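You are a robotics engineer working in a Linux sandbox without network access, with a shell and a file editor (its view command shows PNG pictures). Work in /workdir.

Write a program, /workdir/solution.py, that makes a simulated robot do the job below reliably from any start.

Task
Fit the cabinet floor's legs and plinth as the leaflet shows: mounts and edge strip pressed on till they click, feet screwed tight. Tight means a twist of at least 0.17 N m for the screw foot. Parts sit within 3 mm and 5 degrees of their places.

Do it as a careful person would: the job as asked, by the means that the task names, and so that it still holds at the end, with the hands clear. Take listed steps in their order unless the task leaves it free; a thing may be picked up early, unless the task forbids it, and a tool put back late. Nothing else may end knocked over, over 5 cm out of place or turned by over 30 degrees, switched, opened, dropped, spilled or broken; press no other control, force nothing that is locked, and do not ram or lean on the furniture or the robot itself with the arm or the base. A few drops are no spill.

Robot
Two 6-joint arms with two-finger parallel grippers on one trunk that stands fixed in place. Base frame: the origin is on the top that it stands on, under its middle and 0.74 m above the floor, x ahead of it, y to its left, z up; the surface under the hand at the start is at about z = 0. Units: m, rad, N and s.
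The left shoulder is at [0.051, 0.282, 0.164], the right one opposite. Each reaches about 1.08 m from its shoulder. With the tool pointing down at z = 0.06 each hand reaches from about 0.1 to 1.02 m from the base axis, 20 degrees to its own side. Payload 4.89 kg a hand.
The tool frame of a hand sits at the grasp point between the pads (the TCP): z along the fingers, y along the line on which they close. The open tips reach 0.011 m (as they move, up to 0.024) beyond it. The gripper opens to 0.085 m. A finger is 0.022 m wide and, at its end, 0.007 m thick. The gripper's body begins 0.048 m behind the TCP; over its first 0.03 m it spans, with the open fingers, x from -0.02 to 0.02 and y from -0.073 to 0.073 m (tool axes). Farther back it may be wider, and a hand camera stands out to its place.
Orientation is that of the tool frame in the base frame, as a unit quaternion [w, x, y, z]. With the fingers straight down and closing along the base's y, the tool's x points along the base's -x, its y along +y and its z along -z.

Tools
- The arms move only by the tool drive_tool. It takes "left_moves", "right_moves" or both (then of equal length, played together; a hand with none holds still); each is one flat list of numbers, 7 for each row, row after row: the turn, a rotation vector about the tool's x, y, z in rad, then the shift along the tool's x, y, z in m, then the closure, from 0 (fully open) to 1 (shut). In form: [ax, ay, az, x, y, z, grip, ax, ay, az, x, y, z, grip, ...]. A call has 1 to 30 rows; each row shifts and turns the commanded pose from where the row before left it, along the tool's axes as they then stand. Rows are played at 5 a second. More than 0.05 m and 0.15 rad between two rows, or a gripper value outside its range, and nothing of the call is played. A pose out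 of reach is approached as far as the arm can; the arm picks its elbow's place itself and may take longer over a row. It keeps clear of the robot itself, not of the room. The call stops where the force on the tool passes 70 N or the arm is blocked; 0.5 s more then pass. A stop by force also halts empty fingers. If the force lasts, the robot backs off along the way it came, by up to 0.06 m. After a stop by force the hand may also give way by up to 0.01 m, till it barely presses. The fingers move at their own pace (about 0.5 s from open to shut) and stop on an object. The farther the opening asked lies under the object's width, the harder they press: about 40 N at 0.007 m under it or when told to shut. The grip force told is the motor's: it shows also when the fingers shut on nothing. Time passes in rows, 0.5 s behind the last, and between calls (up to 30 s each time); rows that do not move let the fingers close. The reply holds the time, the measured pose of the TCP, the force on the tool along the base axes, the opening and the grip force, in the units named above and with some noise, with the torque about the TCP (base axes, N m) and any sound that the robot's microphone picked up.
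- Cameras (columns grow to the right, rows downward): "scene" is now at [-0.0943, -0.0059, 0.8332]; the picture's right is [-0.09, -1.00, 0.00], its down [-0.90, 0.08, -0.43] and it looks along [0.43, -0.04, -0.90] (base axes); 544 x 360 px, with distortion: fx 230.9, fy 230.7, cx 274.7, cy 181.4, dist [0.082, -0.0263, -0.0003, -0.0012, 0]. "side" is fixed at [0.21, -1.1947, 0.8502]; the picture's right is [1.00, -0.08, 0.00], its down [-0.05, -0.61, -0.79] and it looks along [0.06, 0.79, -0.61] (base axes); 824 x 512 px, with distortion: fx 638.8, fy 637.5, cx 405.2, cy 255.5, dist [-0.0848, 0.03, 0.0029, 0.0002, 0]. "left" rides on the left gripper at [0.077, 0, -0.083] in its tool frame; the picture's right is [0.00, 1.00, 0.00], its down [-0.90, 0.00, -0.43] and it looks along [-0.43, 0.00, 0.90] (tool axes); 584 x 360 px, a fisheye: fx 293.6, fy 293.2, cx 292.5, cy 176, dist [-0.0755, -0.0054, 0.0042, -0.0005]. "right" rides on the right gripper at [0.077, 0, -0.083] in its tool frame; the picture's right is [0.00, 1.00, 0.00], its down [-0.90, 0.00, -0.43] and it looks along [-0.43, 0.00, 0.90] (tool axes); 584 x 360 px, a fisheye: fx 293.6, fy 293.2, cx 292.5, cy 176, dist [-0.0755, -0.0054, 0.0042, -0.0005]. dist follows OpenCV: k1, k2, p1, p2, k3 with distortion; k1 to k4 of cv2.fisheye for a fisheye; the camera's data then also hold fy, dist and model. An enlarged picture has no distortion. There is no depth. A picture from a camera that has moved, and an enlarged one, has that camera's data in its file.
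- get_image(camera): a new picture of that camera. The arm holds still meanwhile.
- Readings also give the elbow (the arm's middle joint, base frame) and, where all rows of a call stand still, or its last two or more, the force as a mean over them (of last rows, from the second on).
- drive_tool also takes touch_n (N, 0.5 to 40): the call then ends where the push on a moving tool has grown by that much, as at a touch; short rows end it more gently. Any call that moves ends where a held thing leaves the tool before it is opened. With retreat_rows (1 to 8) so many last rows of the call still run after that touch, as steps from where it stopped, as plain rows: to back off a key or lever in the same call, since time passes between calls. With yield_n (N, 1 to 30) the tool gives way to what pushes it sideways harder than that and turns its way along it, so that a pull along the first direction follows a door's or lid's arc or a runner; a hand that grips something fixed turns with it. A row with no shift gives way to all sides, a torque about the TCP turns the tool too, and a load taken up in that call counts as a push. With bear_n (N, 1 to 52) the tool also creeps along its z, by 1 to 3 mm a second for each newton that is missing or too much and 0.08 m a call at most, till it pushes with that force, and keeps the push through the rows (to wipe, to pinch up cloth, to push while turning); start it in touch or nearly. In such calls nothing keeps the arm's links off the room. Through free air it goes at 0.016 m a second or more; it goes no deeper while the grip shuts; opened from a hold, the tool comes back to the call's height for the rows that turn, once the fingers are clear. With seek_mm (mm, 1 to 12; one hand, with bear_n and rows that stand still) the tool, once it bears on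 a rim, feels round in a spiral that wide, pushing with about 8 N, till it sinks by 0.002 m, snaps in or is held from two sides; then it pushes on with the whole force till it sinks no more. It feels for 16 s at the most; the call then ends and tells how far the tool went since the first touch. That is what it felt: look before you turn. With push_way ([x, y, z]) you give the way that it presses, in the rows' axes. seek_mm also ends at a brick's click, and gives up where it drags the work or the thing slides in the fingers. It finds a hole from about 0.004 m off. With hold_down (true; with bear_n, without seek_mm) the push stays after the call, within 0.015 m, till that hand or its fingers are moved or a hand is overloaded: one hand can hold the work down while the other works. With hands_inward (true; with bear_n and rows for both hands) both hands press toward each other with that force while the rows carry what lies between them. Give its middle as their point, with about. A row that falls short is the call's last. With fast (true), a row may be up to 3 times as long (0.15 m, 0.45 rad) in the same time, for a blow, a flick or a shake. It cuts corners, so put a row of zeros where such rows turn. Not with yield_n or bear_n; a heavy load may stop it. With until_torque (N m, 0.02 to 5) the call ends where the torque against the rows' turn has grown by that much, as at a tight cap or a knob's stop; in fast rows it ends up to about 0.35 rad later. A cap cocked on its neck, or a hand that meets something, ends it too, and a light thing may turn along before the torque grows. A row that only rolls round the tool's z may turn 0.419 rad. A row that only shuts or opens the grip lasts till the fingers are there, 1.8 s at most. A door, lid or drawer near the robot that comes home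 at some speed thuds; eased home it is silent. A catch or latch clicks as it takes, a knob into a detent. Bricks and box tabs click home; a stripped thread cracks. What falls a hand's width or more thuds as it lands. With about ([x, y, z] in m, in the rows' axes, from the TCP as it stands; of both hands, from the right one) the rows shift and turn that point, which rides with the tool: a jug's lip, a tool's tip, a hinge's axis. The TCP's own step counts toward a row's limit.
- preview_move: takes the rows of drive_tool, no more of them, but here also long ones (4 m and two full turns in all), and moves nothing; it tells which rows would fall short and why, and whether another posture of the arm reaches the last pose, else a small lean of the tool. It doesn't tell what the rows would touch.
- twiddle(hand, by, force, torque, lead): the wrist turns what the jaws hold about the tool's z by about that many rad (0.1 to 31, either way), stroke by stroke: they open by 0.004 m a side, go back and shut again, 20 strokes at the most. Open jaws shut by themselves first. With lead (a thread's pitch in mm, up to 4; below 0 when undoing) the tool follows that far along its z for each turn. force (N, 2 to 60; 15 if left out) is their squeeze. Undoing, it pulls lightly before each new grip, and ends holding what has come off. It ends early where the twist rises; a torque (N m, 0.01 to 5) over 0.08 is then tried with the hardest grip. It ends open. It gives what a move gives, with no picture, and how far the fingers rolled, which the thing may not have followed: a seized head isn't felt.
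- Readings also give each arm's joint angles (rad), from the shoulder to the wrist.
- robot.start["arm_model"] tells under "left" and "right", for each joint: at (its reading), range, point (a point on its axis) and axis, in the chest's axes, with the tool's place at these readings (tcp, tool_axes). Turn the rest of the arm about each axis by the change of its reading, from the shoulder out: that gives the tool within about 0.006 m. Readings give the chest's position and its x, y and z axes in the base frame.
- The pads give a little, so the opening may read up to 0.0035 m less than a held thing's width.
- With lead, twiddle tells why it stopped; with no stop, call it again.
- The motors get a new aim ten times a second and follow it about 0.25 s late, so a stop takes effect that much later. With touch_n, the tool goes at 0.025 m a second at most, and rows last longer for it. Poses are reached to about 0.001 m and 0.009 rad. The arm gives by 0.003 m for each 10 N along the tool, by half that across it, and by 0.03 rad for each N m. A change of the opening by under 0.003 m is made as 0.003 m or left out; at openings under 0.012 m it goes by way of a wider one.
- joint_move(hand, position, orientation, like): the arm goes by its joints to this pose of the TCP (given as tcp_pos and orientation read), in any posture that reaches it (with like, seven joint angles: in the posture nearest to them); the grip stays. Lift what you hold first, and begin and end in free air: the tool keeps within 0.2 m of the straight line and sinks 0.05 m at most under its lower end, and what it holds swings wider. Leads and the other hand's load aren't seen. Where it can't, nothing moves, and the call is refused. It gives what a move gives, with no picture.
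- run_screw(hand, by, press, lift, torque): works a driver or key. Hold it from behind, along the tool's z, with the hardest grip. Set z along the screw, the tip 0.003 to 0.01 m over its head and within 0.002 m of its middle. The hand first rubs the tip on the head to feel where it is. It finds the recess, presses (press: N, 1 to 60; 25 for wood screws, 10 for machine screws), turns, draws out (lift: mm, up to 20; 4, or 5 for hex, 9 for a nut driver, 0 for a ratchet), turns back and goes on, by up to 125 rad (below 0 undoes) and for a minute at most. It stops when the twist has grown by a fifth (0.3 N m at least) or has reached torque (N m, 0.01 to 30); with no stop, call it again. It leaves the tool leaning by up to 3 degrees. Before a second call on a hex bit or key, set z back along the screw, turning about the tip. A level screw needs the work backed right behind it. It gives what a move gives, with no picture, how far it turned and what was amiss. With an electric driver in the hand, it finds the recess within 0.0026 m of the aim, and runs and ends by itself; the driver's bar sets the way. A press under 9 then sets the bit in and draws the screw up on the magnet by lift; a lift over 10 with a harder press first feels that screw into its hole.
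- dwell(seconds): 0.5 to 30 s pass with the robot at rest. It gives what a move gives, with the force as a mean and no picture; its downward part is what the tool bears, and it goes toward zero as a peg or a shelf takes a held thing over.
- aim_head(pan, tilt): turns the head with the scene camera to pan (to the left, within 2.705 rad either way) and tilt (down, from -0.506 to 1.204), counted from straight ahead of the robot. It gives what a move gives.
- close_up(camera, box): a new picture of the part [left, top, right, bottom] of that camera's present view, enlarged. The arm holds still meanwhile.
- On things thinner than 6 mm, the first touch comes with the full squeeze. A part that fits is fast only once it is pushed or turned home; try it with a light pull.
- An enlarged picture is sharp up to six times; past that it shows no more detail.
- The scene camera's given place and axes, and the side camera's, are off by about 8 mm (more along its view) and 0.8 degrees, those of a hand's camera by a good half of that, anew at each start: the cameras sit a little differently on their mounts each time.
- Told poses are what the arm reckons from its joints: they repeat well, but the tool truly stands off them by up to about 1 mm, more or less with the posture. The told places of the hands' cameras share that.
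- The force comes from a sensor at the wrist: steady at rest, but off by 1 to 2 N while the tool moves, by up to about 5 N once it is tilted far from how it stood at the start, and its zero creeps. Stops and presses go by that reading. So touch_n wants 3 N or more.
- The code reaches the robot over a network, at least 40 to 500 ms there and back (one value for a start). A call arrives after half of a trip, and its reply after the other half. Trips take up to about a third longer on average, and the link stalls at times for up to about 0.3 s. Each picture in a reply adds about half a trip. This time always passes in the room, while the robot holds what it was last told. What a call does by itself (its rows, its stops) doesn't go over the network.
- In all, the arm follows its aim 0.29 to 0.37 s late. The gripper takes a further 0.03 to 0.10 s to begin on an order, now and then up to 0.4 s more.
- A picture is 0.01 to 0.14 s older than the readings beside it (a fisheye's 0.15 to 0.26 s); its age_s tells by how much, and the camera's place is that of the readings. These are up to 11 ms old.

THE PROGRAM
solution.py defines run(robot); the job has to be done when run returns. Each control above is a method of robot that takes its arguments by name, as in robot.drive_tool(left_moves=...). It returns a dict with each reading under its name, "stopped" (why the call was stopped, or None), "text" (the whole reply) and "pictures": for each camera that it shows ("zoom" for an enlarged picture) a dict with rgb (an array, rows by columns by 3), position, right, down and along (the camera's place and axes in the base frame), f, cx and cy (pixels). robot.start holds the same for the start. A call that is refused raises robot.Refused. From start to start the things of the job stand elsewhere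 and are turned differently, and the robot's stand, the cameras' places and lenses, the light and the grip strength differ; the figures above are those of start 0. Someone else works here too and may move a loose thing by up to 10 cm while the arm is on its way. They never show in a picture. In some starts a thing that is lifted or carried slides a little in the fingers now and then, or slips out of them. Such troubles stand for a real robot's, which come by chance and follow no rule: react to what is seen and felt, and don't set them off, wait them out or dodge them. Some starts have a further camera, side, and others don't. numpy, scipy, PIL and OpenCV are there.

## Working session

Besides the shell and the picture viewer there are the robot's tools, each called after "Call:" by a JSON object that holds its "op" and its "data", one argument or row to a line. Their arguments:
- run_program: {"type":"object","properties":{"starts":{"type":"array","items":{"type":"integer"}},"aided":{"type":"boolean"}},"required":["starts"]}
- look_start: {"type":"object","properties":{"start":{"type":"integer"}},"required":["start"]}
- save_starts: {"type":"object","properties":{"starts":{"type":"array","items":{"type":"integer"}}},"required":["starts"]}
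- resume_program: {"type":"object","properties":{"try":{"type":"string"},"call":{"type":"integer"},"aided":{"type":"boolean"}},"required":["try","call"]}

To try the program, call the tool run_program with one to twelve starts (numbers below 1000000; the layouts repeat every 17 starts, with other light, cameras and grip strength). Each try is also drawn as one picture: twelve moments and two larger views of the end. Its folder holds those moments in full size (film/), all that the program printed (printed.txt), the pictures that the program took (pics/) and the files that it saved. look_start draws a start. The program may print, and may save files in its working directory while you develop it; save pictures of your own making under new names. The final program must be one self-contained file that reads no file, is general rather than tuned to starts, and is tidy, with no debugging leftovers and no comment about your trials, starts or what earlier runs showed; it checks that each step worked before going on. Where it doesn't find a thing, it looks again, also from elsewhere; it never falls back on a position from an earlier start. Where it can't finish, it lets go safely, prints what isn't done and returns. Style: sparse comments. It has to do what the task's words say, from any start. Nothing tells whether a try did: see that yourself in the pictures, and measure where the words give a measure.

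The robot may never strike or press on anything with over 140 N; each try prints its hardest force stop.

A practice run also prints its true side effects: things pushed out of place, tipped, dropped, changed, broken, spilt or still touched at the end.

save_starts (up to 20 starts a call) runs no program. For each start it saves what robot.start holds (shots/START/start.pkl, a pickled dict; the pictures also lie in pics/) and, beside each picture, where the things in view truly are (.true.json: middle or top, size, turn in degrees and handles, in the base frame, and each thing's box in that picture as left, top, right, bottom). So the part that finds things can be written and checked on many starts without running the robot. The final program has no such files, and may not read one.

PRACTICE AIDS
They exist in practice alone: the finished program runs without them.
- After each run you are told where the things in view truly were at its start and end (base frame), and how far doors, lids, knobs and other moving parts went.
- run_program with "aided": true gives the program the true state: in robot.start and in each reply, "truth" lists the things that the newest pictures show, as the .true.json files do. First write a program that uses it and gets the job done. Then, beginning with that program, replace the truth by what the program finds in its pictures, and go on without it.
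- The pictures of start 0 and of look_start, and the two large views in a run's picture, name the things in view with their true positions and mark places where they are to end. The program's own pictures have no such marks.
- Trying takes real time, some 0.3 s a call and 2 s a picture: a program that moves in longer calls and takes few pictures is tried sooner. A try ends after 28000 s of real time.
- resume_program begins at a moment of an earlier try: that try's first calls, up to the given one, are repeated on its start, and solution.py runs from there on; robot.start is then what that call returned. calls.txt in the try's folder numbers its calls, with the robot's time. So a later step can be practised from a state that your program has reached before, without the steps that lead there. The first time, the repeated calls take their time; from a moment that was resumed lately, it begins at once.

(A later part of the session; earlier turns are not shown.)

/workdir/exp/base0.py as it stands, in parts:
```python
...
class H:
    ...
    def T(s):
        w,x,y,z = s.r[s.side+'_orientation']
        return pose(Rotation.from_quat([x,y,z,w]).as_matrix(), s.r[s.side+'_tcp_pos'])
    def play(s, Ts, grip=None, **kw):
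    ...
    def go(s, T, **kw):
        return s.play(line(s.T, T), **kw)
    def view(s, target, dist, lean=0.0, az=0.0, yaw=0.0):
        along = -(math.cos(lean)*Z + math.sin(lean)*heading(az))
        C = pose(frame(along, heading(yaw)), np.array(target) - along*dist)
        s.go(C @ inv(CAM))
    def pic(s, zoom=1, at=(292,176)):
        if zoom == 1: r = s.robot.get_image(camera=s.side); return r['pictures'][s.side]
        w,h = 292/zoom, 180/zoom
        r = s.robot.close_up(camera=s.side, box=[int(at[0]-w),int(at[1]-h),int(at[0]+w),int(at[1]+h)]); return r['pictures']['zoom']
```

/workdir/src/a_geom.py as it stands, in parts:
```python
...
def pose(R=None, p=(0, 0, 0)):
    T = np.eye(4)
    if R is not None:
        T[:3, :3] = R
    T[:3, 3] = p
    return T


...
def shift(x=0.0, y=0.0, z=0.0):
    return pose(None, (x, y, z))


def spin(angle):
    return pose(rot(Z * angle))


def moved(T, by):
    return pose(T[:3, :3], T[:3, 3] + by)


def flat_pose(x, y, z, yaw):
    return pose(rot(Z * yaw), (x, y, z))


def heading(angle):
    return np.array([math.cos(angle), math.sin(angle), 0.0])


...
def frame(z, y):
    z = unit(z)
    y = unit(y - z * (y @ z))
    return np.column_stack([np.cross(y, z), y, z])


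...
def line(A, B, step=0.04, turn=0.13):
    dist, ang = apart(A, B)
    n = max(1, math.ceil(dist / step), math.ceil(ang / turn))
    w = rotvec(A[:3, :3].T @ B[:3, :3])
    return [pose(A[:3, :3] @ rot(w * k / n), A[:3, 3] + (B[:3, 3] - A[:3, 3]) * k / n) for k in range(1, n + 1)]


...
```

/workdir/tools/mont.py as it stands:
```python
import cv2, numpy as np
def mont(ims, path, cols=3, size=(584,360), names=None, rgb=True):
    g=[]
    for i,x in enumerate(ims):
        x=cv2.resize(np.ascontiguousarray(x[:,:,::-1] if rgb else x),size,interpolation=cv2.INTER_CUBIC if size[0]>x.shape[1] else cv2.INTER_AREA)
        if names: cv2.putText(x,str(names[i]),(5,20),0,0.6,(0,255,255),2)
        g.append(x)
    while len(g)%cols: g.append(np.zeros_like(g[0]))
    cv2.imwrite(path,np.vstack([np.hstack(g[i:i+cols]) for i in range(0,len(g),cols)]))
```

View /workdir/v/a.png

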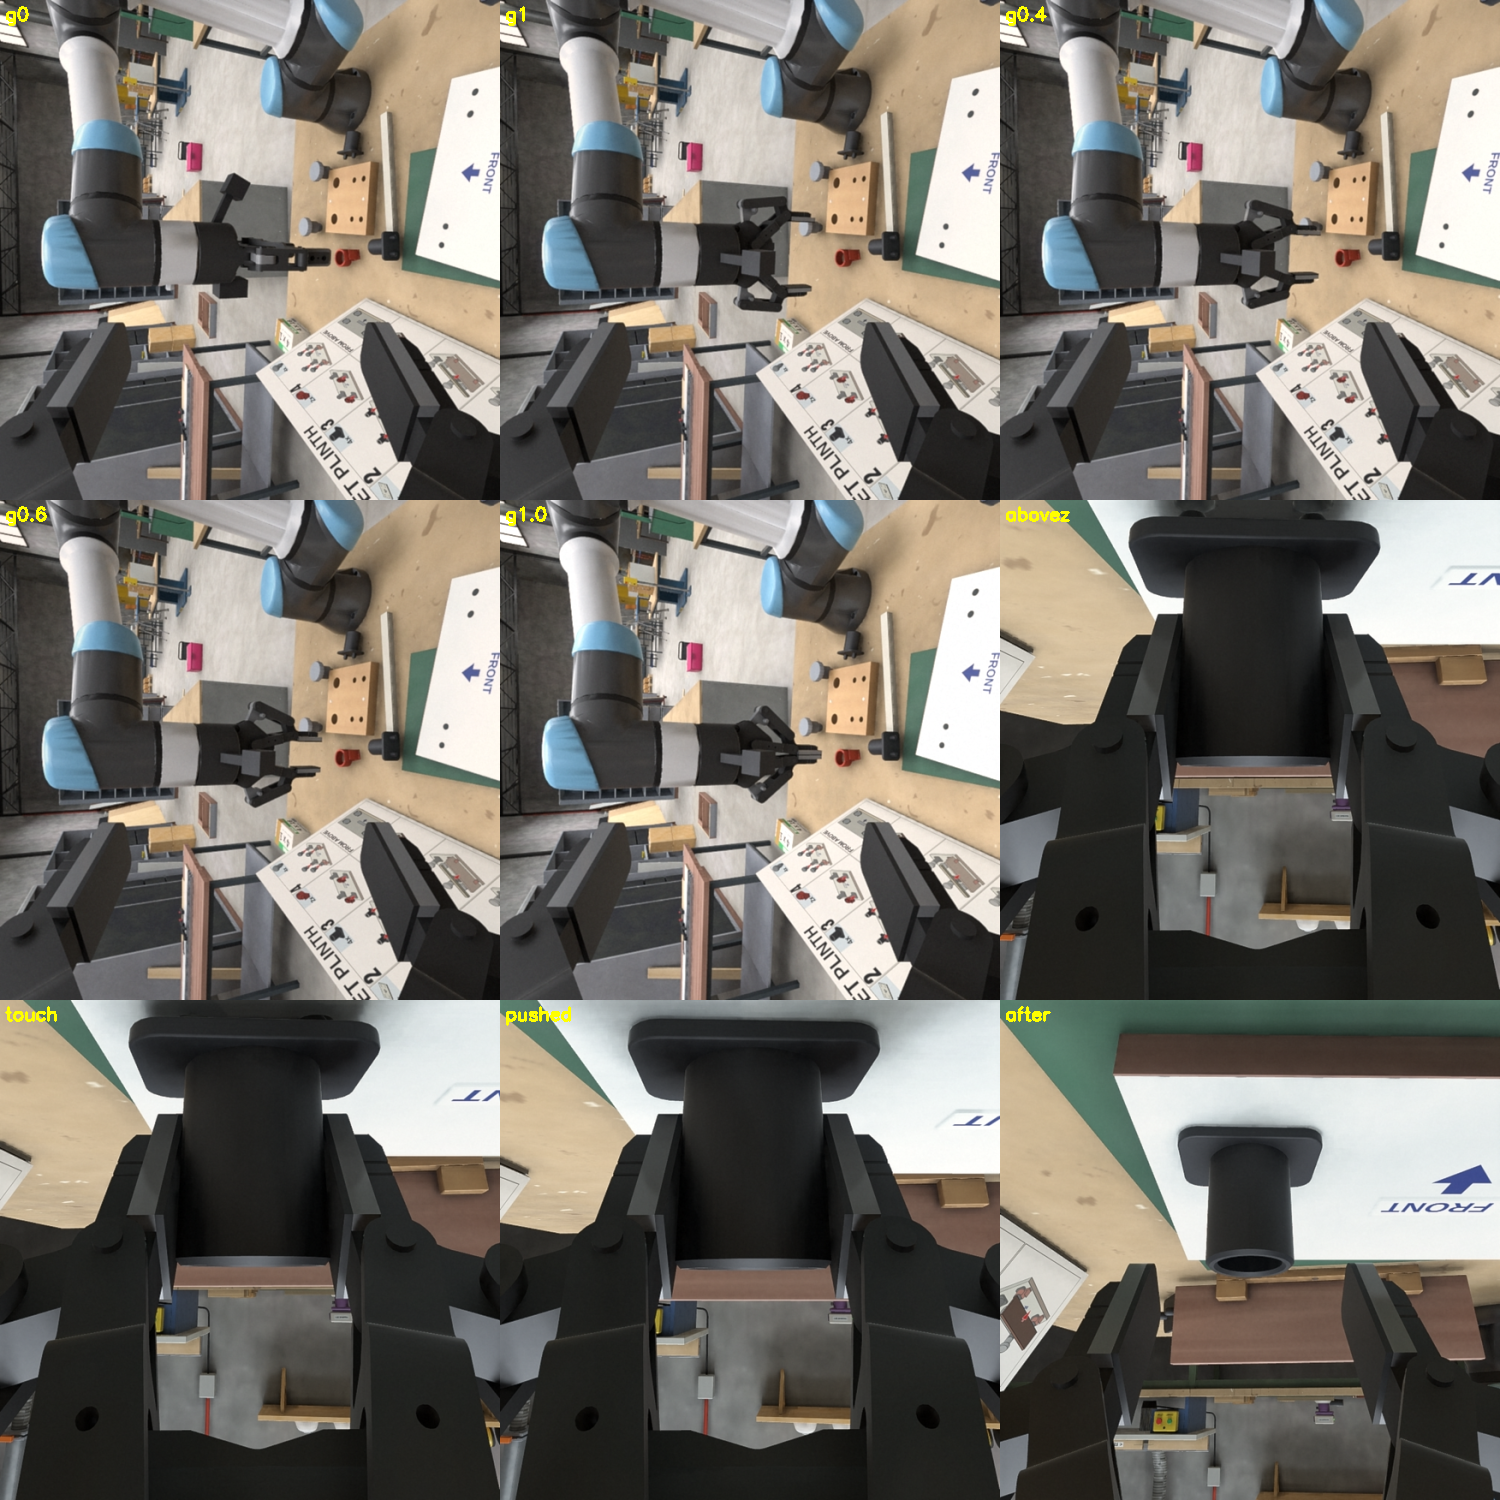

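View /workdir/v/b.png

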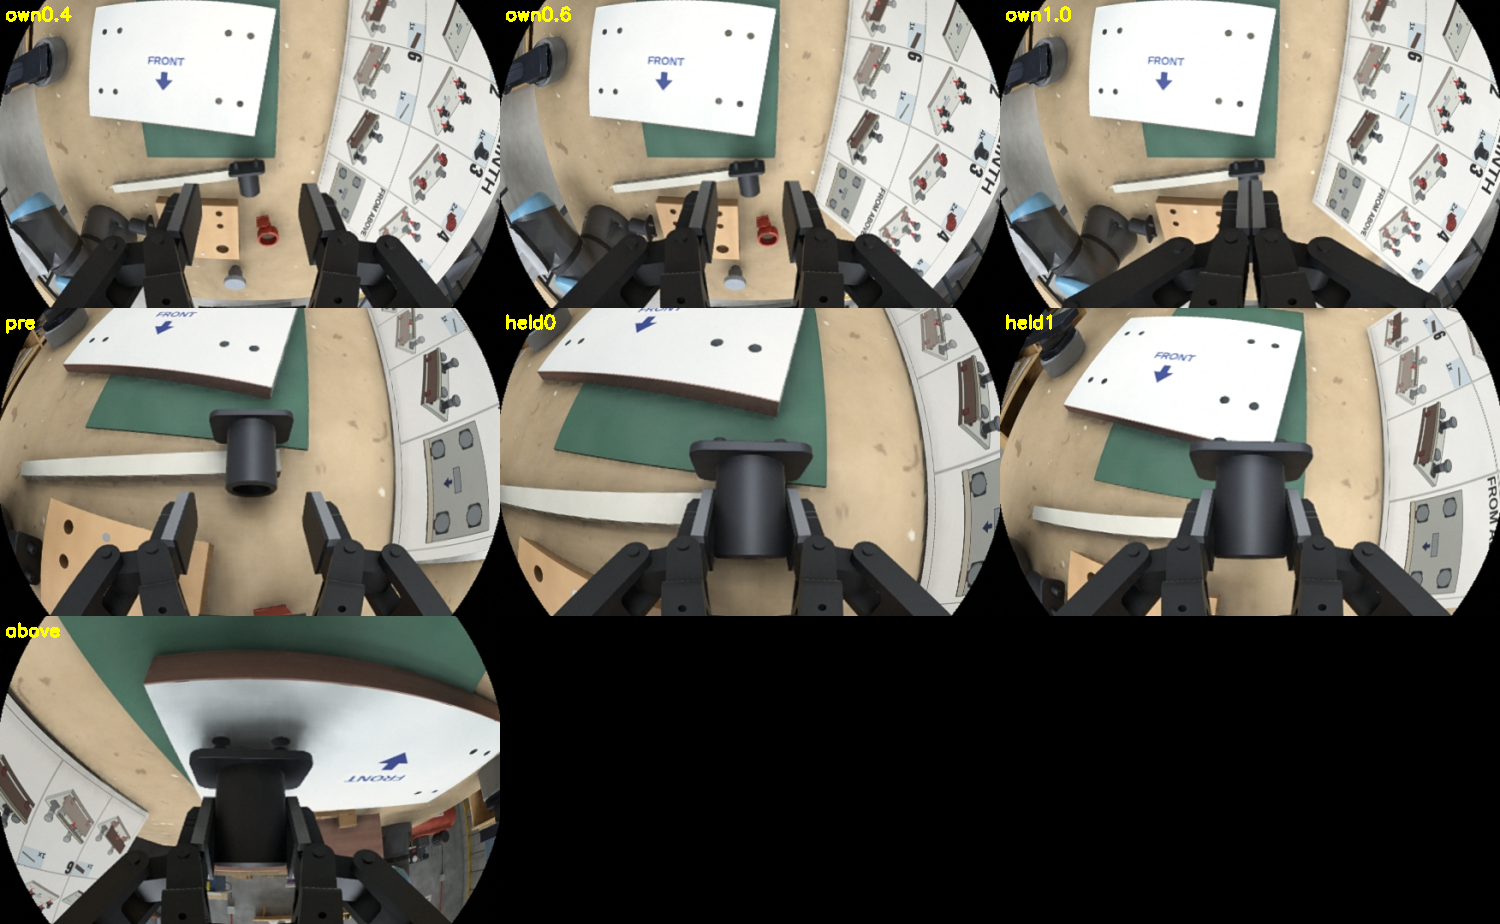

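```bash
cd /workdir; tail -14 runs/005_start0/calls.txt | tr '\n' ';'
cat > exp/brief.py <<'E'
def brief(r, side='right', tag=''):
    t=[l for l in r['text'].split('\n') if not l.startswith(('left' if side=='right' else 'right','chest','head',side+'_elbow',side+'_joint',side+' joints',side+'_orientation'))]
    print(tag,' | '.join(t).replace(side+'_',''))
E
cat > exp/e3.py <<'E'
def run(robot):
    R, L = H(robot,'right'), H(robot,'left')
    out={}
    R.grip=0.2
    R.go(moved(R.T,Z*0.1))
    P=flat_pose(0.2745,-0.0492,0.021,math.radians(-8.1))
    S=P@shift(0.105,-0.052,0)
    C=flat_pose(0.4402,-0.3956,0,math.radians(-163.7))
    G=pose(frame(-Z,X),(0,0,0.026))
    if (C@G)[0,0]>0: G=G@spin(math.pi)
    R.go(moved(C@G,Z*0.15)); R.go(moved(C@G,Z*0.03)); brief(R.go(C@G)); brief(R.play([R.T]*4,grip=1.0),tag='clip grip')
    R.go(moved(C@G,Z*0.15)); out['clip']=R.pic(1)
    R.go(moved(S@G,Z*0.15)); R.go(moved(S@G,Z*0.056)); out['clip1']=R.pic(1); print('aim',(S@G)[:3,3]+Z*0.005)
    brief(R.play(line(R.T,moved(S@G,Z*0.002),0.004),touch_n=5),tag='clip down')
    brief(R.play([R.T]*8,bear_n=10),tag='bear')
    brief(R.play([R.T@spin(-0.02*k) for k in range(1,6)]),tag='turn')
    brief(R.play([R.T@spin(0.02*k) for k in range(1,6)]),tag='turn')
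    brief(R.play([R.T]*4,grip=0.3)); R.go(moved(R.T,Z*0.12)); out['clip2']=R.pic(2,(292,200))
    F=flat_pose(0.369,-0.521,0,0); G=pose(frame(-Z,Y),(0,0,0.058)); R.grip=0.1
    R.go(moved(F@G,Z*0.12)); R.go(moved(F@G,Z*0.03)); brief(R.go(F@G)); brief(R.play([R.T]*4,grip=1.0),tag='foot grip')
    R.go(moved(F@G,Z*0.12)); out['foot']=R.pic(1)
    S2=shift(*S[:3,3])@shift(z=0.034)
    R.go(moved(S2@G,Z*0.06)); R.go(moved(S2@G,Z*0.022)); out['foot1']=R.pic(1); print('aim',(S2@G)[:3,3])
    brief(R.play(line(R.T,moved(S2@G,Z*0.0),0.003),touch_n=4),tag='foot down')
    brief(R.play([R.T]*6,bear_n=6),tag='bear')
    out['foot2']=R.pic(1)
    for i in range(3):
        R.r=robot.twiddle(hand='right',by=12.0,force=25,torque=0.3,lead=3.0); brief(R.r,tag='twiddle')
    out['foot3']=R.pic(1)
    R.grip=0.1; R.go(moved(R.T,Z*0.1))
    R.view(S[:3,3]+Z*0.05,0.25,lean=1.1,az=-1.57,yaw=1.57); out['side']=R.pic(2.5)
    pickle.dump(out, open('e3.pkl','wb'))
E
cat src/a_geom.py exp/base0.py exp/brief.py exp/e3.py > solution.py
```

```text
36 61.2 s drive_tool;37 63.8 s drive_tool;38 64.2 s close_up;39 66.9 s drive_tool;40 68.4 s drive_tool;41 68.8 s close_up;42 70.4 s drive_tool;43 74.2 s drive_tool;44 78.0 s drive_tool;45 80.7 s drive_tool;46 83.3 s drive_tool;47 86.0 s drive_tool;48 88.7 s drive_tool;49 90.3 s drive_tool;
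```

Call:
{"op": "resume_program", "data": {
  "try": "005_start0",
  "call": 40
}}

```text
start 0: the program ran to its end; ended at 236 s after 36 calls; force stops 0; side effects: none; picture: runs/006_start0/film.png
truly, at the start (base frame, m): cabinet floor panel middle [0.275, -0.049, 0.012], turned -8.0 degrees; plinth clip middle [0.429, 0.306, 0.015], turned -164.0 degrees; plinth clip middle [0.437, -0.383, 0.015], turned -164.0 degrees; plinth board middle [0.34, 0.16, 0.047], turned 0.0 degrees; leg mount middle [0.503, 0.247, 0.02], turned -124.0 degrees; screw foot middle [0.469, 0.4, 0.028], turned 24.0 degrees; leg mount middle [0.172, -0.38, 0.02], turned -93.0 degrees; screw foot middle [0.369, -0.521, 0.028], turned 119.0 degrees; leg mount middle [0.226, 0.416, 0.02], turned -164.0 degrees; screw foot middle [0.329, 0.388, 0.028], turned 80.0 degrees; leg mount middle [0.399, -0.238, 0.032], turned 7.0 degrees; screw foot middle [0.223, -0.479, 0.028], turned 49.0 degrees; plinth edge strip middle [0.272, -0.261, 0.008], turned -170.0 degrees; leaflet middle [0.638, -0.111, 0.133], turned -95.0 degrees; taped screw carton middle [0.71, -0.6, 0.03], turned -98.0 degrees
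truly, at the end (base frame, m): cabinet floor panel middle [0.29, -0.029, 0.012], turned -23.0 degrees; plinth clip middle [0.429, 0.306, 0.015], turned -164.0 degrees; plinth clip middle [0.363, -0.13, 0.042], turned -21.0 degrees; plinth board middle [0.34, 0.16, 0.047], turned 0.0 degrees; leg mount middle [0.503, 0.247, 0.02], turned -124.0 degrees; screw foot middle [0.469, 0.4, 0.028], turned 24.0 degrees; leg mount middle [0.172, -0.38, 0.02], turned -93.0 degrees; screw foot middle [0.367, -0.118, 0.084], turned 107.0 degrees; leg mount middle [0.226, 0.416, 0.02], turned -164.0 degrees; screw foot middle [0.329, 0.388, 0.028], turned 80.0 degrees; leg mount middle [0.367, -0.118, 0.042], turned 158.0 degrees; screw foot middle [0.223, -0.479, 0.028], turned 49.0 degrees; plinth edge strip middle [0.269, -0.261, 0.008], turned -170.0 degrees; leaflet middle [0.638, -0.111, 0.133], turned -95.0 degrees

bear time: 95.0 | tcp_pos: [0.3713, -0.1165, 0.0812] | force: [0.2, -4.4, 1.6] | mean force: [0.29, -3.28, 1.73] | torque: [-0.01, 0.13, -0.01] | finger_gap: 0.0439 | grip_force: 39.4
turn time: 97.0 | tcp_pos: [0.3712, -0.1165, 0.0803] | force: [1.0, -3.2, 1.3] | torque: [-0.1, 0.2, -0.03] | finger_gap: 0.0439 | grip_force: 39.4
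turn time: 99.2 | tcp_pos: [0.3714, -0.1161, 0.0801] | force: [0.4, -3.0, 0.4] | torque: [-0.05, 0.11, 0.0] | finger_gap: 0.0439 | grip_force: 39.6
 time: 101.2 | tcp_pos: [0.3717, -0.1153, 0.0801] | force: [0.6, -0.1, 0.1] | mean force: [0.51, -0.64, 0.28] | torque: [0.03, 0.11, -0.01] | finger_gap: 0.0595 | grip_force: 0.1
 time: 109.9 | tcp_pos: [0.3691, -0.5208, 0.0578] | force: [0.3, 0.2, 0.3] | torque: [-0.02, 0.07, -0.01] | finger_gap: 0.0768 | grip_force: 0.2
foot grip time: 112.2 | tcp_pos: [0.3691, -0.5208, 0.0582] | force: [0.4, 0.2, -0.1] | mean force: [0.23, 0.04, 0.29] | torque: [-0.02, 0.09, -0.01] | finger_gap: 0.0516 | grip_force: 40.3
aim [ 0.37112562 -0.11547586  0.113     ]
STOP stopped in row 6 (right hand): the force on the tool changed by as much as was asked; the commanded pose now lies on the row's line, as far along as the tool got
foot down time: 121.5 | tcp_pos: [0.372, -0.1165, 0.1255] | force: [1.4, -0.4, 0.6] | torque: [0.07, 0.16, -0.02] | finger_gap: 0.0516 | grip_force: 39.2 | heard: pop | stopped in row 6 (right hand): the force on the tool changed by as much as was asked; the commanded pose now lies on the row's line, as far along as the tool got
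bear time: 123.8 | tcp_pos: [0.372, -0.1164, 0.1255] | force: [-0.4, -1.7, 5.9] | mean force: [-0.07, -1.78, 5.41] | torque: [-0.01, 0.17, 0.0] | finger_gap: 0.0516 | grip_force: 39.8
twiddle time: 180.2 | tcp_pos: [0.3715, -0.1164, 0.1206] | force: [0.5, -0.4, 0.1] | mean force: [0.54, -0.47, 0.11] | torque: [0.06, 0.08, -0.01] | finger_gap: 0.0748 | grip_force: 0.0 | heard: snap | fingers rolled: 12.008 | strokes: 6
twiddle time: 217.8 | tcp_pos: [0.3704, -0.1162, 0.1187] | force: [0.4, 0.0, -0.2] | torque: [0.03, 0.06, -0.01] | finger_gap: 0.052 | grip_force: 39.4 | heard: pop | fingers rolled: 6.72 | strokes: 5 | stopped: it has come off its thread and is still held
twiddle time: 230.6 | tcp_pos: [0.3702, -0.1163, 0.119] | force: [-0.1, 0.1, -0.5] | mean force: [-0.3, -0.05, -0.33] | torque: [-0.02, 0.0, -0.01] | finger_gap: 0.0643 | grip_force: 0.0 | fingers rolled: 0.227 | strokes: 2 | stopped: the twist at the wrist rose to the torque asked for
```

```bash
cd /workdir; D=$(ls -d runs/* | tail -1); echo $D; cut -c1-420 $D/printed.txt; python3 - $D <<'E'
import sys,pickle; sys.path.insert(0,'tools')
from mont import mont
d=pickle.load(open(sys.argv[1]+'/e3.pkl','rb'))
k=list(d)
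mont([d[x]['rgb'] for x in k],'v/a.png',4,(440,330),names=k)
E
```

```text
runs/006_start0
 time: 78.5 | tcp_pos: [0.4405, -0.3953, 0.0259] | force: [0.9, 0.3, 0.0] | torque: [-0.04, 0.14, -0.01] | finger_gap: 0.0688 | grip_force: 0.1
clip grip time: 80.6 | tcp_pos: [0.4405, -0.3954, 0.0257] | force: [1.1, 0.1, 0.2] | mean force: [0.9, 0.15, 0.31] | torque: [-0.03, 0.16, -0.02] | finger_gap: 0.0439 | grip_force: 39.7
aim [ 0.37112562 -0.11547586  0.052     ]
STOP stopped in row 4 (right hand): the force on the tool changed by as much as was asked; the commanded pose now lies on the row's line, as far along as the tool got
clip down time: 92.3 | tcp_pos: [0.3717, -0.1155, 0.0944] | force: [-0.3, -0.2, -0.6] | torque: [0.03, -0.04, 0.0] | finger_gap: 0.0439 | grip_force: 39.9 | stopped in row 4 (right hand): the force on the tool changed by as much as was asked; the commanded pose now lies on the row's line, as far along as the tool got
bear time: 95.0 | tcp_pos: [0.3713, -0.1165, 0.0812] | force: [0.2, -4.4, 1.6] | mean force: [0.29, -3.28, 1.73] | torque: [-0.01, 0.13, -0.01] | finger_gap: 0.0439 | grip_force: 39.4
turn time: 97.0 | tcp_pos: [0.3712, -0.1165, 0.0803] | force: [1.0, -3.2, 1.3] | torque: [-0.1, 0.2, -0.03] | finger_gap: 0.0439 | grip_force: 39.4
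turn time: 99.2 | tcp_pos: [0.3714, -0.1161, 0.0801] | force: [0.4, -3.0, 0.4] | torque: [-0.05, 0.11, 0.0] | finger_gap: 0.0439 | grip_force: 39.6
 time: 101.2 | tcp_pos: [0.3717, -0.1153, 0.0801] | force: [0.6, -0.1, 0.1] | mean force: [0.51, -0.64, 0.28] | torque: [0.03, 0.11, -0.01] | finger_gap: 0.0595 | grip_force: 0.1
 time: 109.9 | tcp_pos: [0.3691, -0.5208, 0.0578] | force: [0.3, 0.2, 0.3] | torque: [-0.02, 0.07, -0.01] | finger_gap: 0.0768 | grip_force: 0.2
foot grip time: 112.2 | tcp_pos: [0.3691, -0.5208, 0.0582] | force: [0.4, 0.2, -0.1] | mean force: [0.23, 0.04, 0.29] | torque: [-0.02, 0.09, -0.01] | finger_gap: 0.0516 | grip_force: 40.3
aim [ 0.37112562 -0.11547586  0.113     ]
STOP stopped in row 6 (right hand): the force on the tool changed by as much as was asked; the commanded pose now lies on the row's line, as far along as the tool got
foot down time: 121.5 | tcp_pos: [0.372, -0.1165, 0.1255] | force: [1.4, -0.4, 0.6] | torque: [0.07, 0.16, -0.02] | finger_gap: 0.0516 | grip_force: 39.2 | heard: pop | stopped in row 6 (right hand): the force on the tool changed by as much as was asked; the commanded pose now lies on the row's line, as far along as the tool got
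bear time: 123.8 | tcp_pos: [0.372, -0.1164, 0.1255] | force: [-0.4, -1.7, 5.9] | mean force: [-0.07, -1.78, 5.41] | torque: [-0.01, 0.17, 0.0] | finger_gap: 0.0516 | grip_force: 39.8
twiddle time: 180.2 | tcp_pos: [0.3715, -0.1164, 0.1206] | force: [0.5, -0.4, 0.1] | mean force: [0.54, -0.47, 0.11] | torque: [0.06, 0.08, -0.01] | finger_gap: 0.0748 | grip_force: 0.0 | heard: snap | fingers rolled: 12.008 | strokes: 6
twiddle time: 217.8 | tcp_pos: [0.3704, -0.1162, 0.1187] | force: [0.4, 0.0, -0.2] | torque: [0.03, 0.06, -0.01] | finger_gap: 0.052 | grip_force: 39.4 | heard: pop | fingers rolled: 6.72 | strokes: 5 | stopped: it has come off its thread and is still held
twiddle time: 230.6 | tcp_pos: [0.3702, -0.1163, 0.119] | force: [-0.1, 0.1, -0.5] | mean force: [-0.3, -0.05, -0.33] | torque: [-0.02, 0.0, -0.01] | finger_gap: 0.0643 | grip_force: 0.0 | fingers rolled: 0.227 | strokes: 2 | stopped: the twist at the wrist rose to the torque asked for
```

View /workdir/v/a.png

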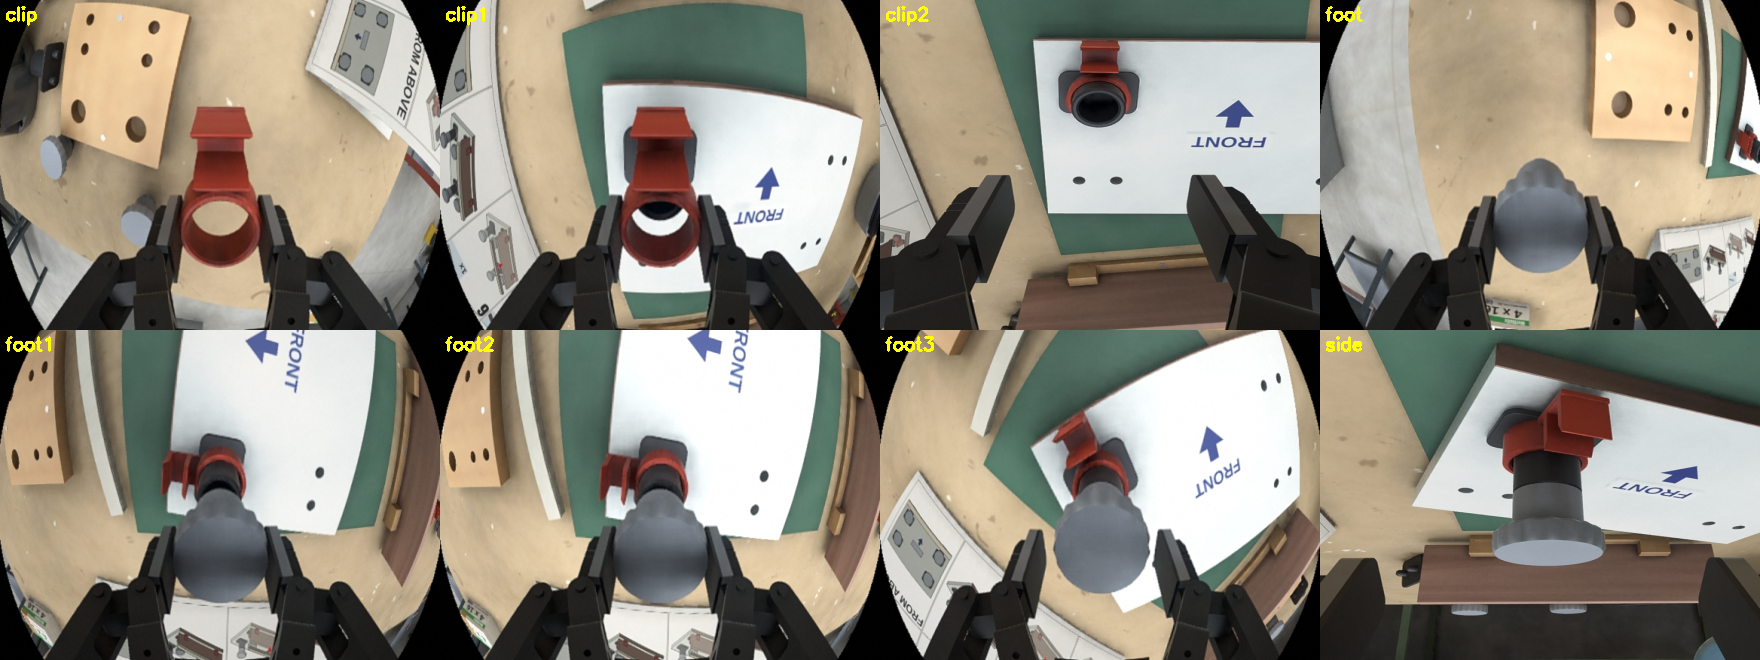

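```bash
cd /workdir; sed -n 24,40p runs/005_start0/calls.txt | tr '\n' ';'
cat > exp/e4.py <<'E'
def run(robot):
    R, L = H(robot,'right'), H(robot,'left')
    out={}
    R.grip=1.0
    L.view((0.37,-0.116,0.05),0.36,lean=1.15,az=1.75,yaw=0.18+math.pi)
    def obs(n): out[n]=L.pic(6)
    way=[float(v) for v in R.T[:3,:3].T@-Z]
    obs('above')
    brief(R.play(line(R.T,moved(R.T,-Z*0.012),0.001),touch_n=4),tag='touch'); obs('touch')
    brief(R.play([R.T]*10,bear_n=34,push_way=way),tag='34'); obs('34')
    brief(R.play([R.T]*10,bear_n=40,push_way=way),tag='40'); obs('40')
    brief(R.play([R.T]*3),tag='rest')
    for i in range(4):
        brief(R.play([moved(R.T,Z*0.001)]+[moved(R.T,Z*0.001)]*3),tag='pull')
    obs('pull')
    brief(R.play([R.T]*10,bear_n=34,push_way=way),tag='34'); obs('34b')
    for i in range(4):
        brief(R.play([moved(R.T,Y*0.001)]*4),tag='side')
    obs('side')
    brief(R.play([R.T]*10,bear_n=34,push_way=way),tag='34')
    brief(R.play([R.T]*4,grip=0.35),tag='open'); obs('open'); brief(R.go(R.T@shift(z=-0.06)))
    pickle.dump(out, open('e4.pkl','wb'))
E
cat src/a_geom.py exp/base0.py exp/brief.py exp/e4.py > solution.py
```

```text
24 38.1 s get_image;25 39.8 s drive_tool;26 40.1 s get_image;27 46.0 s drive_tool;28 47.5 s drive_tool;29 47.9 s get_image;30 48.5 s close_up;31 50.9 s drive_tool;32 51.2 s close_up;33 53.1 s drive_tool;34 55.8 s drive_tool;35 58.5 s drive_tool;36 61.2 s drive_tool;37 63.8 s drive_tool;38 64.2 s close_up;39 66.9 s drive_tool;40 68.4 s drive_tool;
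```

Call:
{"op": "resume_program", "data": {
  "try": "005_start0",
  "call": 28
}}

```text
start 0: the program ran to its end; ended at 92 s after 25 calls; force stops 0; side effects: none; picture: runs/007_start0/film.png
truly, at the start (base frame, m): cabinet floor panel middle [0.275, -0.049, 0.012], turned -8.0 degrees; plinth clip middle [0.429, 0.306, 0.015], turned -164.0 degrees; plinth clip middle [0.437, -0.383, 0.015], turned -164.0 degrees; plinth board middle [0.34, 0.16, 0.047], turned 0.0 degrees; leg mount middle [0.503, 0.247, 0.02], turned -124.0 degrees; screw foot middle [0.469, 0.4, 0.028], turned 24.0 degrees; leg mount middle [0.172, -0.38, 0.02], turned -93.0 degrees; screw foot middle [0.369, -0.521, 0.028], turned 119.0 degrees; leg mount middle [0.226, 0.416, 0.02], turned -164.0 degrees; screw foot middle [0.329, 0.388, 0.028], turned 80.0 degrees; leg mount middle [0.399, -0.238, 0.032], turned 7.0 degrees; screw foot middle [0.223, -0.479, 0.028], turned 49.0 degrees; plinth edge strip middle [0.272, -0.261, 0.008], turned -170.0 degrees; leaflet middle [0.638, -0.111, 0.133], turned -95.0 degrees; taped screw carton middle [0.71, -0.6, 0.03], turned -98.0 degrees
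truly, at the end (base frame, m): cabinet floor panel middle [0.275, -0.05, 0.012], turned -9.0 degrees; plinth clip middle [0.429, 0.306, 0.015], turned -164.0 degrees; plinth clip middle [0.437, -0.383, 0.015], turned -164.0 degrees; plinth board middle [0.34, 0.16, 0.047], turned 0.0 degrees; leg mount middle [0.503, 0.247, 0.02], turned -124.0 degrees; screw foot middle [0.469, 0.4, 0.028], turned 24.0 degrees; leg mount middle [0.172, -0.38, 0.02], turned -93.0 degrees; screw foot middle [0.369, -0.521, 0.028], turned 119.0 degrees; leg mount middle [0.226, 0.416, 0.02], turned -164.0 degrees; screw foot middle [0.329, 0.388, 0.028], turned 80.0 degrees; leg mount middle [0.371, -0.117, 0.041], turned 170.0 degrees; screw foot middle [0.223, -0.479, 0.028], turned 49.0 degrees; plinth edge strip middle [0.269, -0.261, 0.008], turned -170.0 degrees; leaflet middle [0.638, -0.111, 0.133], turned -95.0 degrees
218, 0.0505] | force: [-8.9, 0.6, 38.6] | mean force: [-8.05, -1.26, 31.0] | torque: [0.01, 0.54, 0.26] | finger_gap: 0.034 | grip_force: 39.6 | heard: snap
rest time: 64.1 | tcp_pos: [0.3701, -0.1218, 0.0505] | force: [-8.9, 0.3, 38.7] | mean force: [-9.1, 0.47, 38.67] | torque: [0.05, 0.54, 0.29] | finger_gap: 0.034 | grip_force: 40.0
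pull time: 66.0 | tcp_pos: [0.3701, -0.1218, 0.0505] | force: [-4.6, 0.8, 35.0] | mean force: [-4.87, 0.27, 34.49] | torque: [-0.05, 0.47, 0.35] | finger_gap: 0.034 | grip_force: 40.4
pull time: 67.9 | tcp_pos: [0.3701, -0.1218, 0.0505] | force: [-7.7, 0.8, 32.4] | mean force: [-7.4, 0.63, 32.65] | torque: [-0.03, 0.47, 0.39] | finger_gap: 0.034 | grip_force: 39.7
pull time: 69.7 | tcp_pos: [0.3701, -0.1218, 0.0505] | force: [-7.2, 0.7, 29.2] | mean force: [-7.31, 0.58, 29.57] | torque: [-0.02, 0.43, 0.39] | finger_gap: 0.034 | grip_force: 39.9
pull time: 71.6 | tcp_pos: [0.3701, -0.1218, 0.0505] | force: [-6.8, 0.4, 26.0] | mean force: [-6.74, 0.51, 26.12] | torque: [0.03, 0.39, 0.42] | finger_gap: 0.034 | grip_force: 39.4
34 time: 75.2 | tcp_pos: [0.3702, -0.1219, 0.0505] | force: [-8.4, 0.7, 35.9] | mean force: [-7.92, 0.67, 33.45] | torque: [0.0, 0.48, 0.36] | finger_gap: 0.034 | grip_force: 39.9
side time: 77.7 | tcp_pos: [0.3702, -0.1218, 0.0505] | force: [-9.3, -3.0, 35.5] | mean force: [-8.77, -2.86, 35.7] | torque: [0.18, 0.43, 0.2] | finger_gap: 0.034 | grip_force: 39.4
side time: 79.5 | tcp_pos: [0.3702, -0.1217, 0.0505] | force: [-6.0, -6.8, 34.5] | mean force: [-6.21, -6.86, 34.52] | torque: [0.09, 0.5, 0.22] | finger_gap: 0.034 | grip_force: 39.7
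side time: 81.3 | tcp_pos: [0.3702, -0.1216, 0.0505] | force: [-6.1, -10.6, 34.1] | mean force: [-6.48, -10.69, 34.39] | torque: [0.08, 0.48, 0.21] | finger_gap: 0.034 | grip_force: 40.0
side time: 83.2 | tcp_pos: [0.3702, -0.1215, 0.0505] | force: [-6.8, -14.5, 34.8] | mean force: [-6.88, -14.39, 34.52] | torque: [-0.05, 0.5, 0.22] | finger_gap: 0.034 | grip_force: 39.6
34 time: 86.7 | tcp_pos: [0.3702, -0.1214, 0.0505] | force: [-6.7, -14.4, 31.1] | mean force: [-6.76, -14.42, 33.57] | torque: [-0.1, 0.5, 0.2] | finger_gap: 0.034 | grip_force: 39.9
open time: 89.7 | tcp_pos: [0.3702, -0.1214, 0.0505] | force: [1.7, 0.9, 0.4] | mean force: [1.67, 0.81, 0.53] | torque: [-0.09, 0.25, 0.17] | finger_gap: 0.0556 | grip_force: 0.0
 time: 91.7 | tcp_pos: [0.3651, -0.1559, 0.0871] | force: [1.1, 1.8, 0.1] | torque: [-0.16, 0.21, 0.08] | finger_gap: 0.0556 | grip_force: 0.1
```

```bash
cd /workdir; D=$(ls -d runs/* | tail -1); echo $D; cut -c1-260 $D/printed.txt; python3 - $D <<'E'
import sys,pickle; sys.path.insert(0,'tools')
from mont import mont
d=pickle.load(open(sys.argv[1]+'/e4.pkl','rb'))
k=list(d)
mont([d[x]['rgb'] for x in k],'v/a.png',4,(400,400),names=k)
E
```

```text
runs/007_start0
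STOP stopped in row 9 (right hand): the force on the tool changed by as much as was asked; the commanded pose now lies on the row's line, as far along as the tool got
touch time: 54.7 | tcp_pos: [0.3704, -0.1217, 0.0685] | force: [1.1, 1.3, 1.7] | torque: [-0.2, 0.24, 0.15] | finger_gap: 0.034 | grip_force: 39.7 | stopped in row 9 (right hand): the force on the tool changed by as much as was asked; the commanded pose now li
34 time: 58.3 | tcp_pos: [0.3703, -0.1221, 0.0678] | force: [-5.4, 0.7, 35.1] | mean force: [-4.35, -0.06, 29.79] | torque: [-0.02, 0.54, 0.47] | finger_gap: 0.034 | grip_force: 39.6
40 time: 61.9 | tcp_pos: [0.3701, -0.1218, 0.0505] | force: [-8.9, 0.6, 38.6] | mean force: [-8.05, -1.26, 31.0] | torque: [0.01, 0.54, 0.26] | finger_gap: 0.034 | grip_force: 39.6 | heard: snap
rest time: 64.1 | tcp_pos: [0.3701, -0.1218, 0.0505] | force: [-8.9, 0.3, 38.7] | mean force: [-9.1, 0.47, 38.67] | torque: [0.05, 0.54, 0.29] | finger_gap: 0.034 | grip_force: 40.0
pull time: 66.0 | tcp_pos: [0.3701, -0.1218, 0.0505] | force: [-4.6, 0.8, 35.0] | mean force: [-4.87, 0.27, 34.49] | torque: [-0.05, 0.47, 0.35] | finger_gap: 0.034 | grip_force: 40.4
pull time: 67.9 | tcp_pos: [0.3701, -0.1218, 0.0505] | force: [-7.7, 0.8, 32.4] | mean force: [-7.4, 0.63, 32.65] | torque: [-0.03, 0.47, 0.39] | finger_gap: 0.034 | grip_force: 39.7
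pull time: 69.7 | tcp_pos: [0.3701, -0.1218, 0.0505] | force: [-7.2, 0.7, 29.2] | mean force: [-7.31, 0.58, 29.57] | torque: [-0.02, 0.43, 0.39] | finger_gap: 0.034 | grip_force: 39.9
pull time: 71.6 | tcp_pos: [0.3701, -0.1218, 0.0505] | force: [-6.8, 0.4, 26.0] | mean force: [-6.74, 0.51, 26.12] | torque: [0.03, 0.39, 0.42] | finger_gap: 0.034 | grip_force: 39.4
34 time: 75.2 | tcp_pos: [0.3702, -0.1219, 0.0505] | force: [-8.4, 0.7, 35.9] | mean force: [-7.92, 0.67, 33.45] | torque: [0.0, 0.48, 0.36] | finger_gap: 0.034 | grip_force: 39.9
side time: 77.7 | tcp_pos: [0.3702, -0.1218, 0.0505] | force: [-9.3, -3.0, 35.5] | mean force: [-8.77, -2.86, 35.7] | torque: [0.18, 0.43, 0.2] | finger_gap: 0.034 | grip_force: 39.4
side time: 79.5 | tcp_pos: [0.3702, -0.1217, 0.0505] | force: [-6.0, -6.8, 34.5] | mean force: [-6.21, -6.86, 34.52] | torque: [0.09, 0.5, 0.22] | finger_gap: 0.034 | grip_force: 39.7
side time: 81.3 | tcp_pos: [0.3702, -0.1216, 0.0505] | force: [-6.1, -10.6, 34.1] | mean force: [-6.48, -10.69, 34.39] | torque: [0.08, 0.48, 0.21] | finger_gap: 0.034 | grip_force: 40.0
side time: 83.2 | tcp_pos: [0.3702, -0.1215, 0.0505] | force: [-6.8, -14.5, 34.8] | mean force: [-6.88, -14.39, 34.52] | torque: [-0.05, 0.5, 0.22] | finger_gap: 0.034 | grip_force: 39.6
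34 time: 86.7 | tcp_pos: [0.3702, -0.1214, 0.0505] | force: [-6.7, -14.4, 31.1] | mean force: [-6.76, -14.42, 33.57] | torque: [-0.1, 0.5, 0.2] | finger_gap: 0.034 | grip_force: 39.9
open time: 89.7 | tcp_pos: [0.3702, -0.1214, 0.0505] | force: [1.7, 0.9, 0.4] | mean force: [1.67, 0.81, 0.53] | torque: [-0.09, 0.25, 0.17] | finger_gap: 0.0556 | grip_force: 0.0
 time: 91.7 | tcp_pos: [0.3651, -0.1559, 0.0871] | force: [1.1, 1.8, 0.1] | torque: [-0.16, 0.21, 0.08] | finger_gap: 0.0556 | grip_force: 0.1
```

View /workdir/v/a.png

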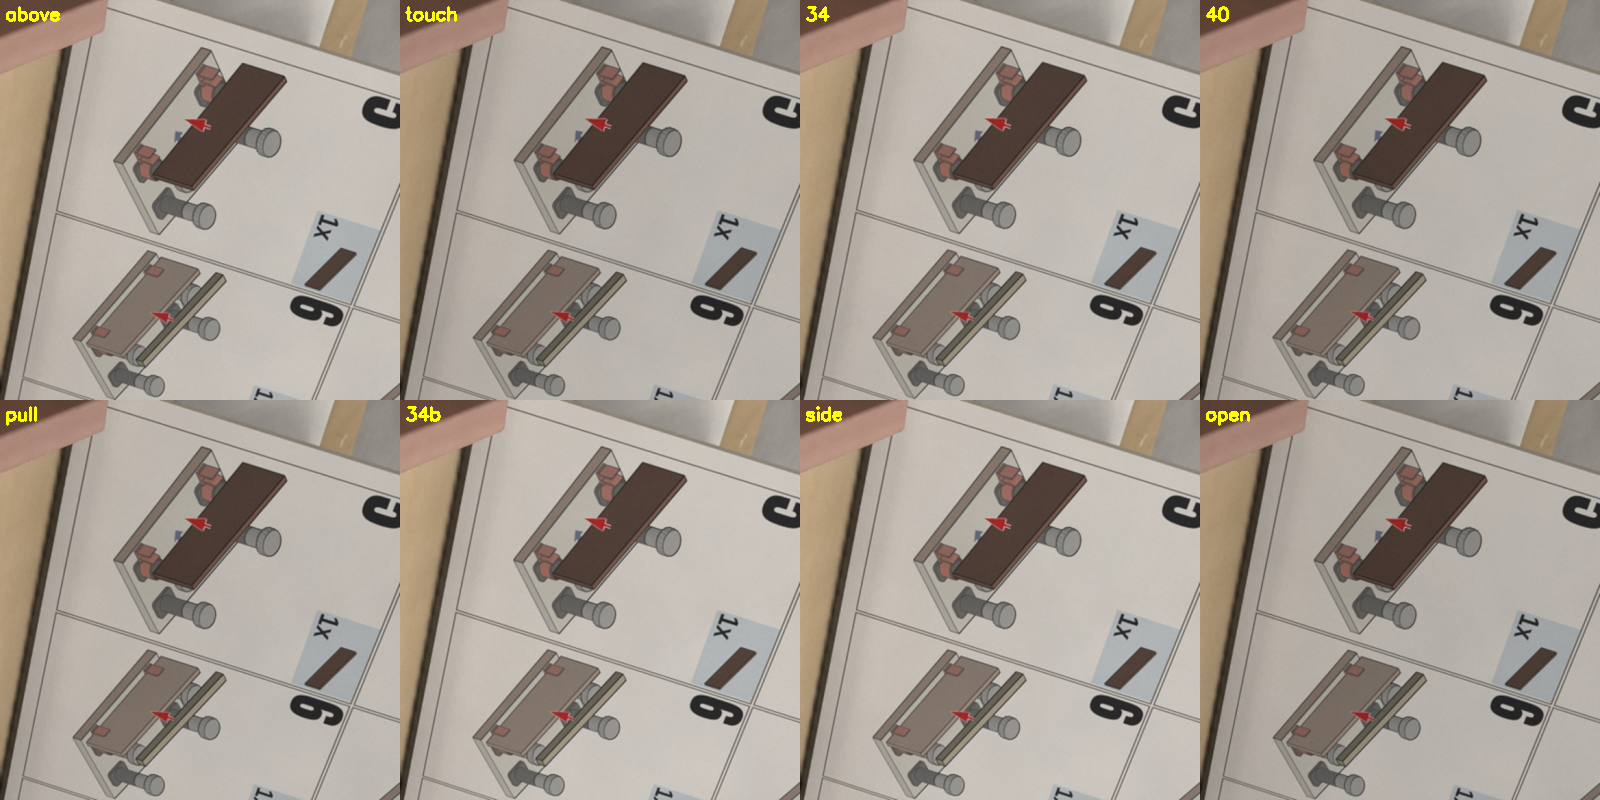

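```bash
cd /workdir; tail -2 runs/007_start0/calls.txt
cat > exp/e5.py <<'E'
def run(robot):
    R, L = H(robot,'right'), H(robot,'left')
    out={}
    L.go(pose(frame(-Z,heading(2.0)),(0.4,0.3,0.3)))
    L.go(pose(frame(-Z,heading(1.0)),(0.4,0.3,0.3)))
    L.view((0.37,-0.116,0.06),0.36,lean=1.15,az=1.75,yaw=0.18)
    def obs(n): out[n]=L.pic(5)
    obs('mount')
    R.grip=0.1
    R.go(moved(R.T,Z*0.1))
    F=flat_pose(0.369,-0.521,0,0); G=pose(frame(-Z,Y),(0,0,0.058))
    R.go(moved(F@G,Z*0.12)); R.go(moved(F@G,Z*0.03)); brief(R.go(F@G)); brief(R.play([R.T]*4,grip=1.0),tag='foot grip')
    R.go(moved(F@G,Z*0.12))
    S2=flat_pose(0.371,-0.117,0.021+0.034,1.5)
    R.go(moved(S2@G,Z*0.06)); R.go(moved(S2@G,Z*0.019)); R.play([moved(S2@G,Z*0.019)]*2); obs('above'); print('aim',(S2@G)[:3,3])
    brief(R.play(line(R.T,moved(S2@G,Z*0.0),0.001),touch_n=3),tag='foot down'); obs('touch')
    brief(R.play([R.T]*6,bear_n=5),tag='bear')
    for k in range(5):
        T=R.T
        for j in range(2):
            brief(R.play([R.T@spin(0.25*i) for i in range(1,9)],bear_n=4,until_torque=0.25),tag='turn')
            if R.r['stopped']: break
        obs('t%d'%k)
        if R.r['stopped']: break
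        R.play([R.T]*3,grip=0.25); R.play([R.T@spin(-0.4*i) for i in range(1,11)]); brief(R.play([R.T]*3,grip=1.0),tag='regrip')
    brief(R.play([R.T]*3))
    brief(R.play([R.T]*3,grip=0.25))
    R.go(moved(R.T,Z*0.1)); obs('end')
    pickle.dump(out, open('e5.pkl','wb'))
E
cat src/a_geom.py exp/base0.py exp/brief.py exp/e5.py > solution.py
```

```text
52 90.1 s close_up
53 91.7 s drive_tool
```

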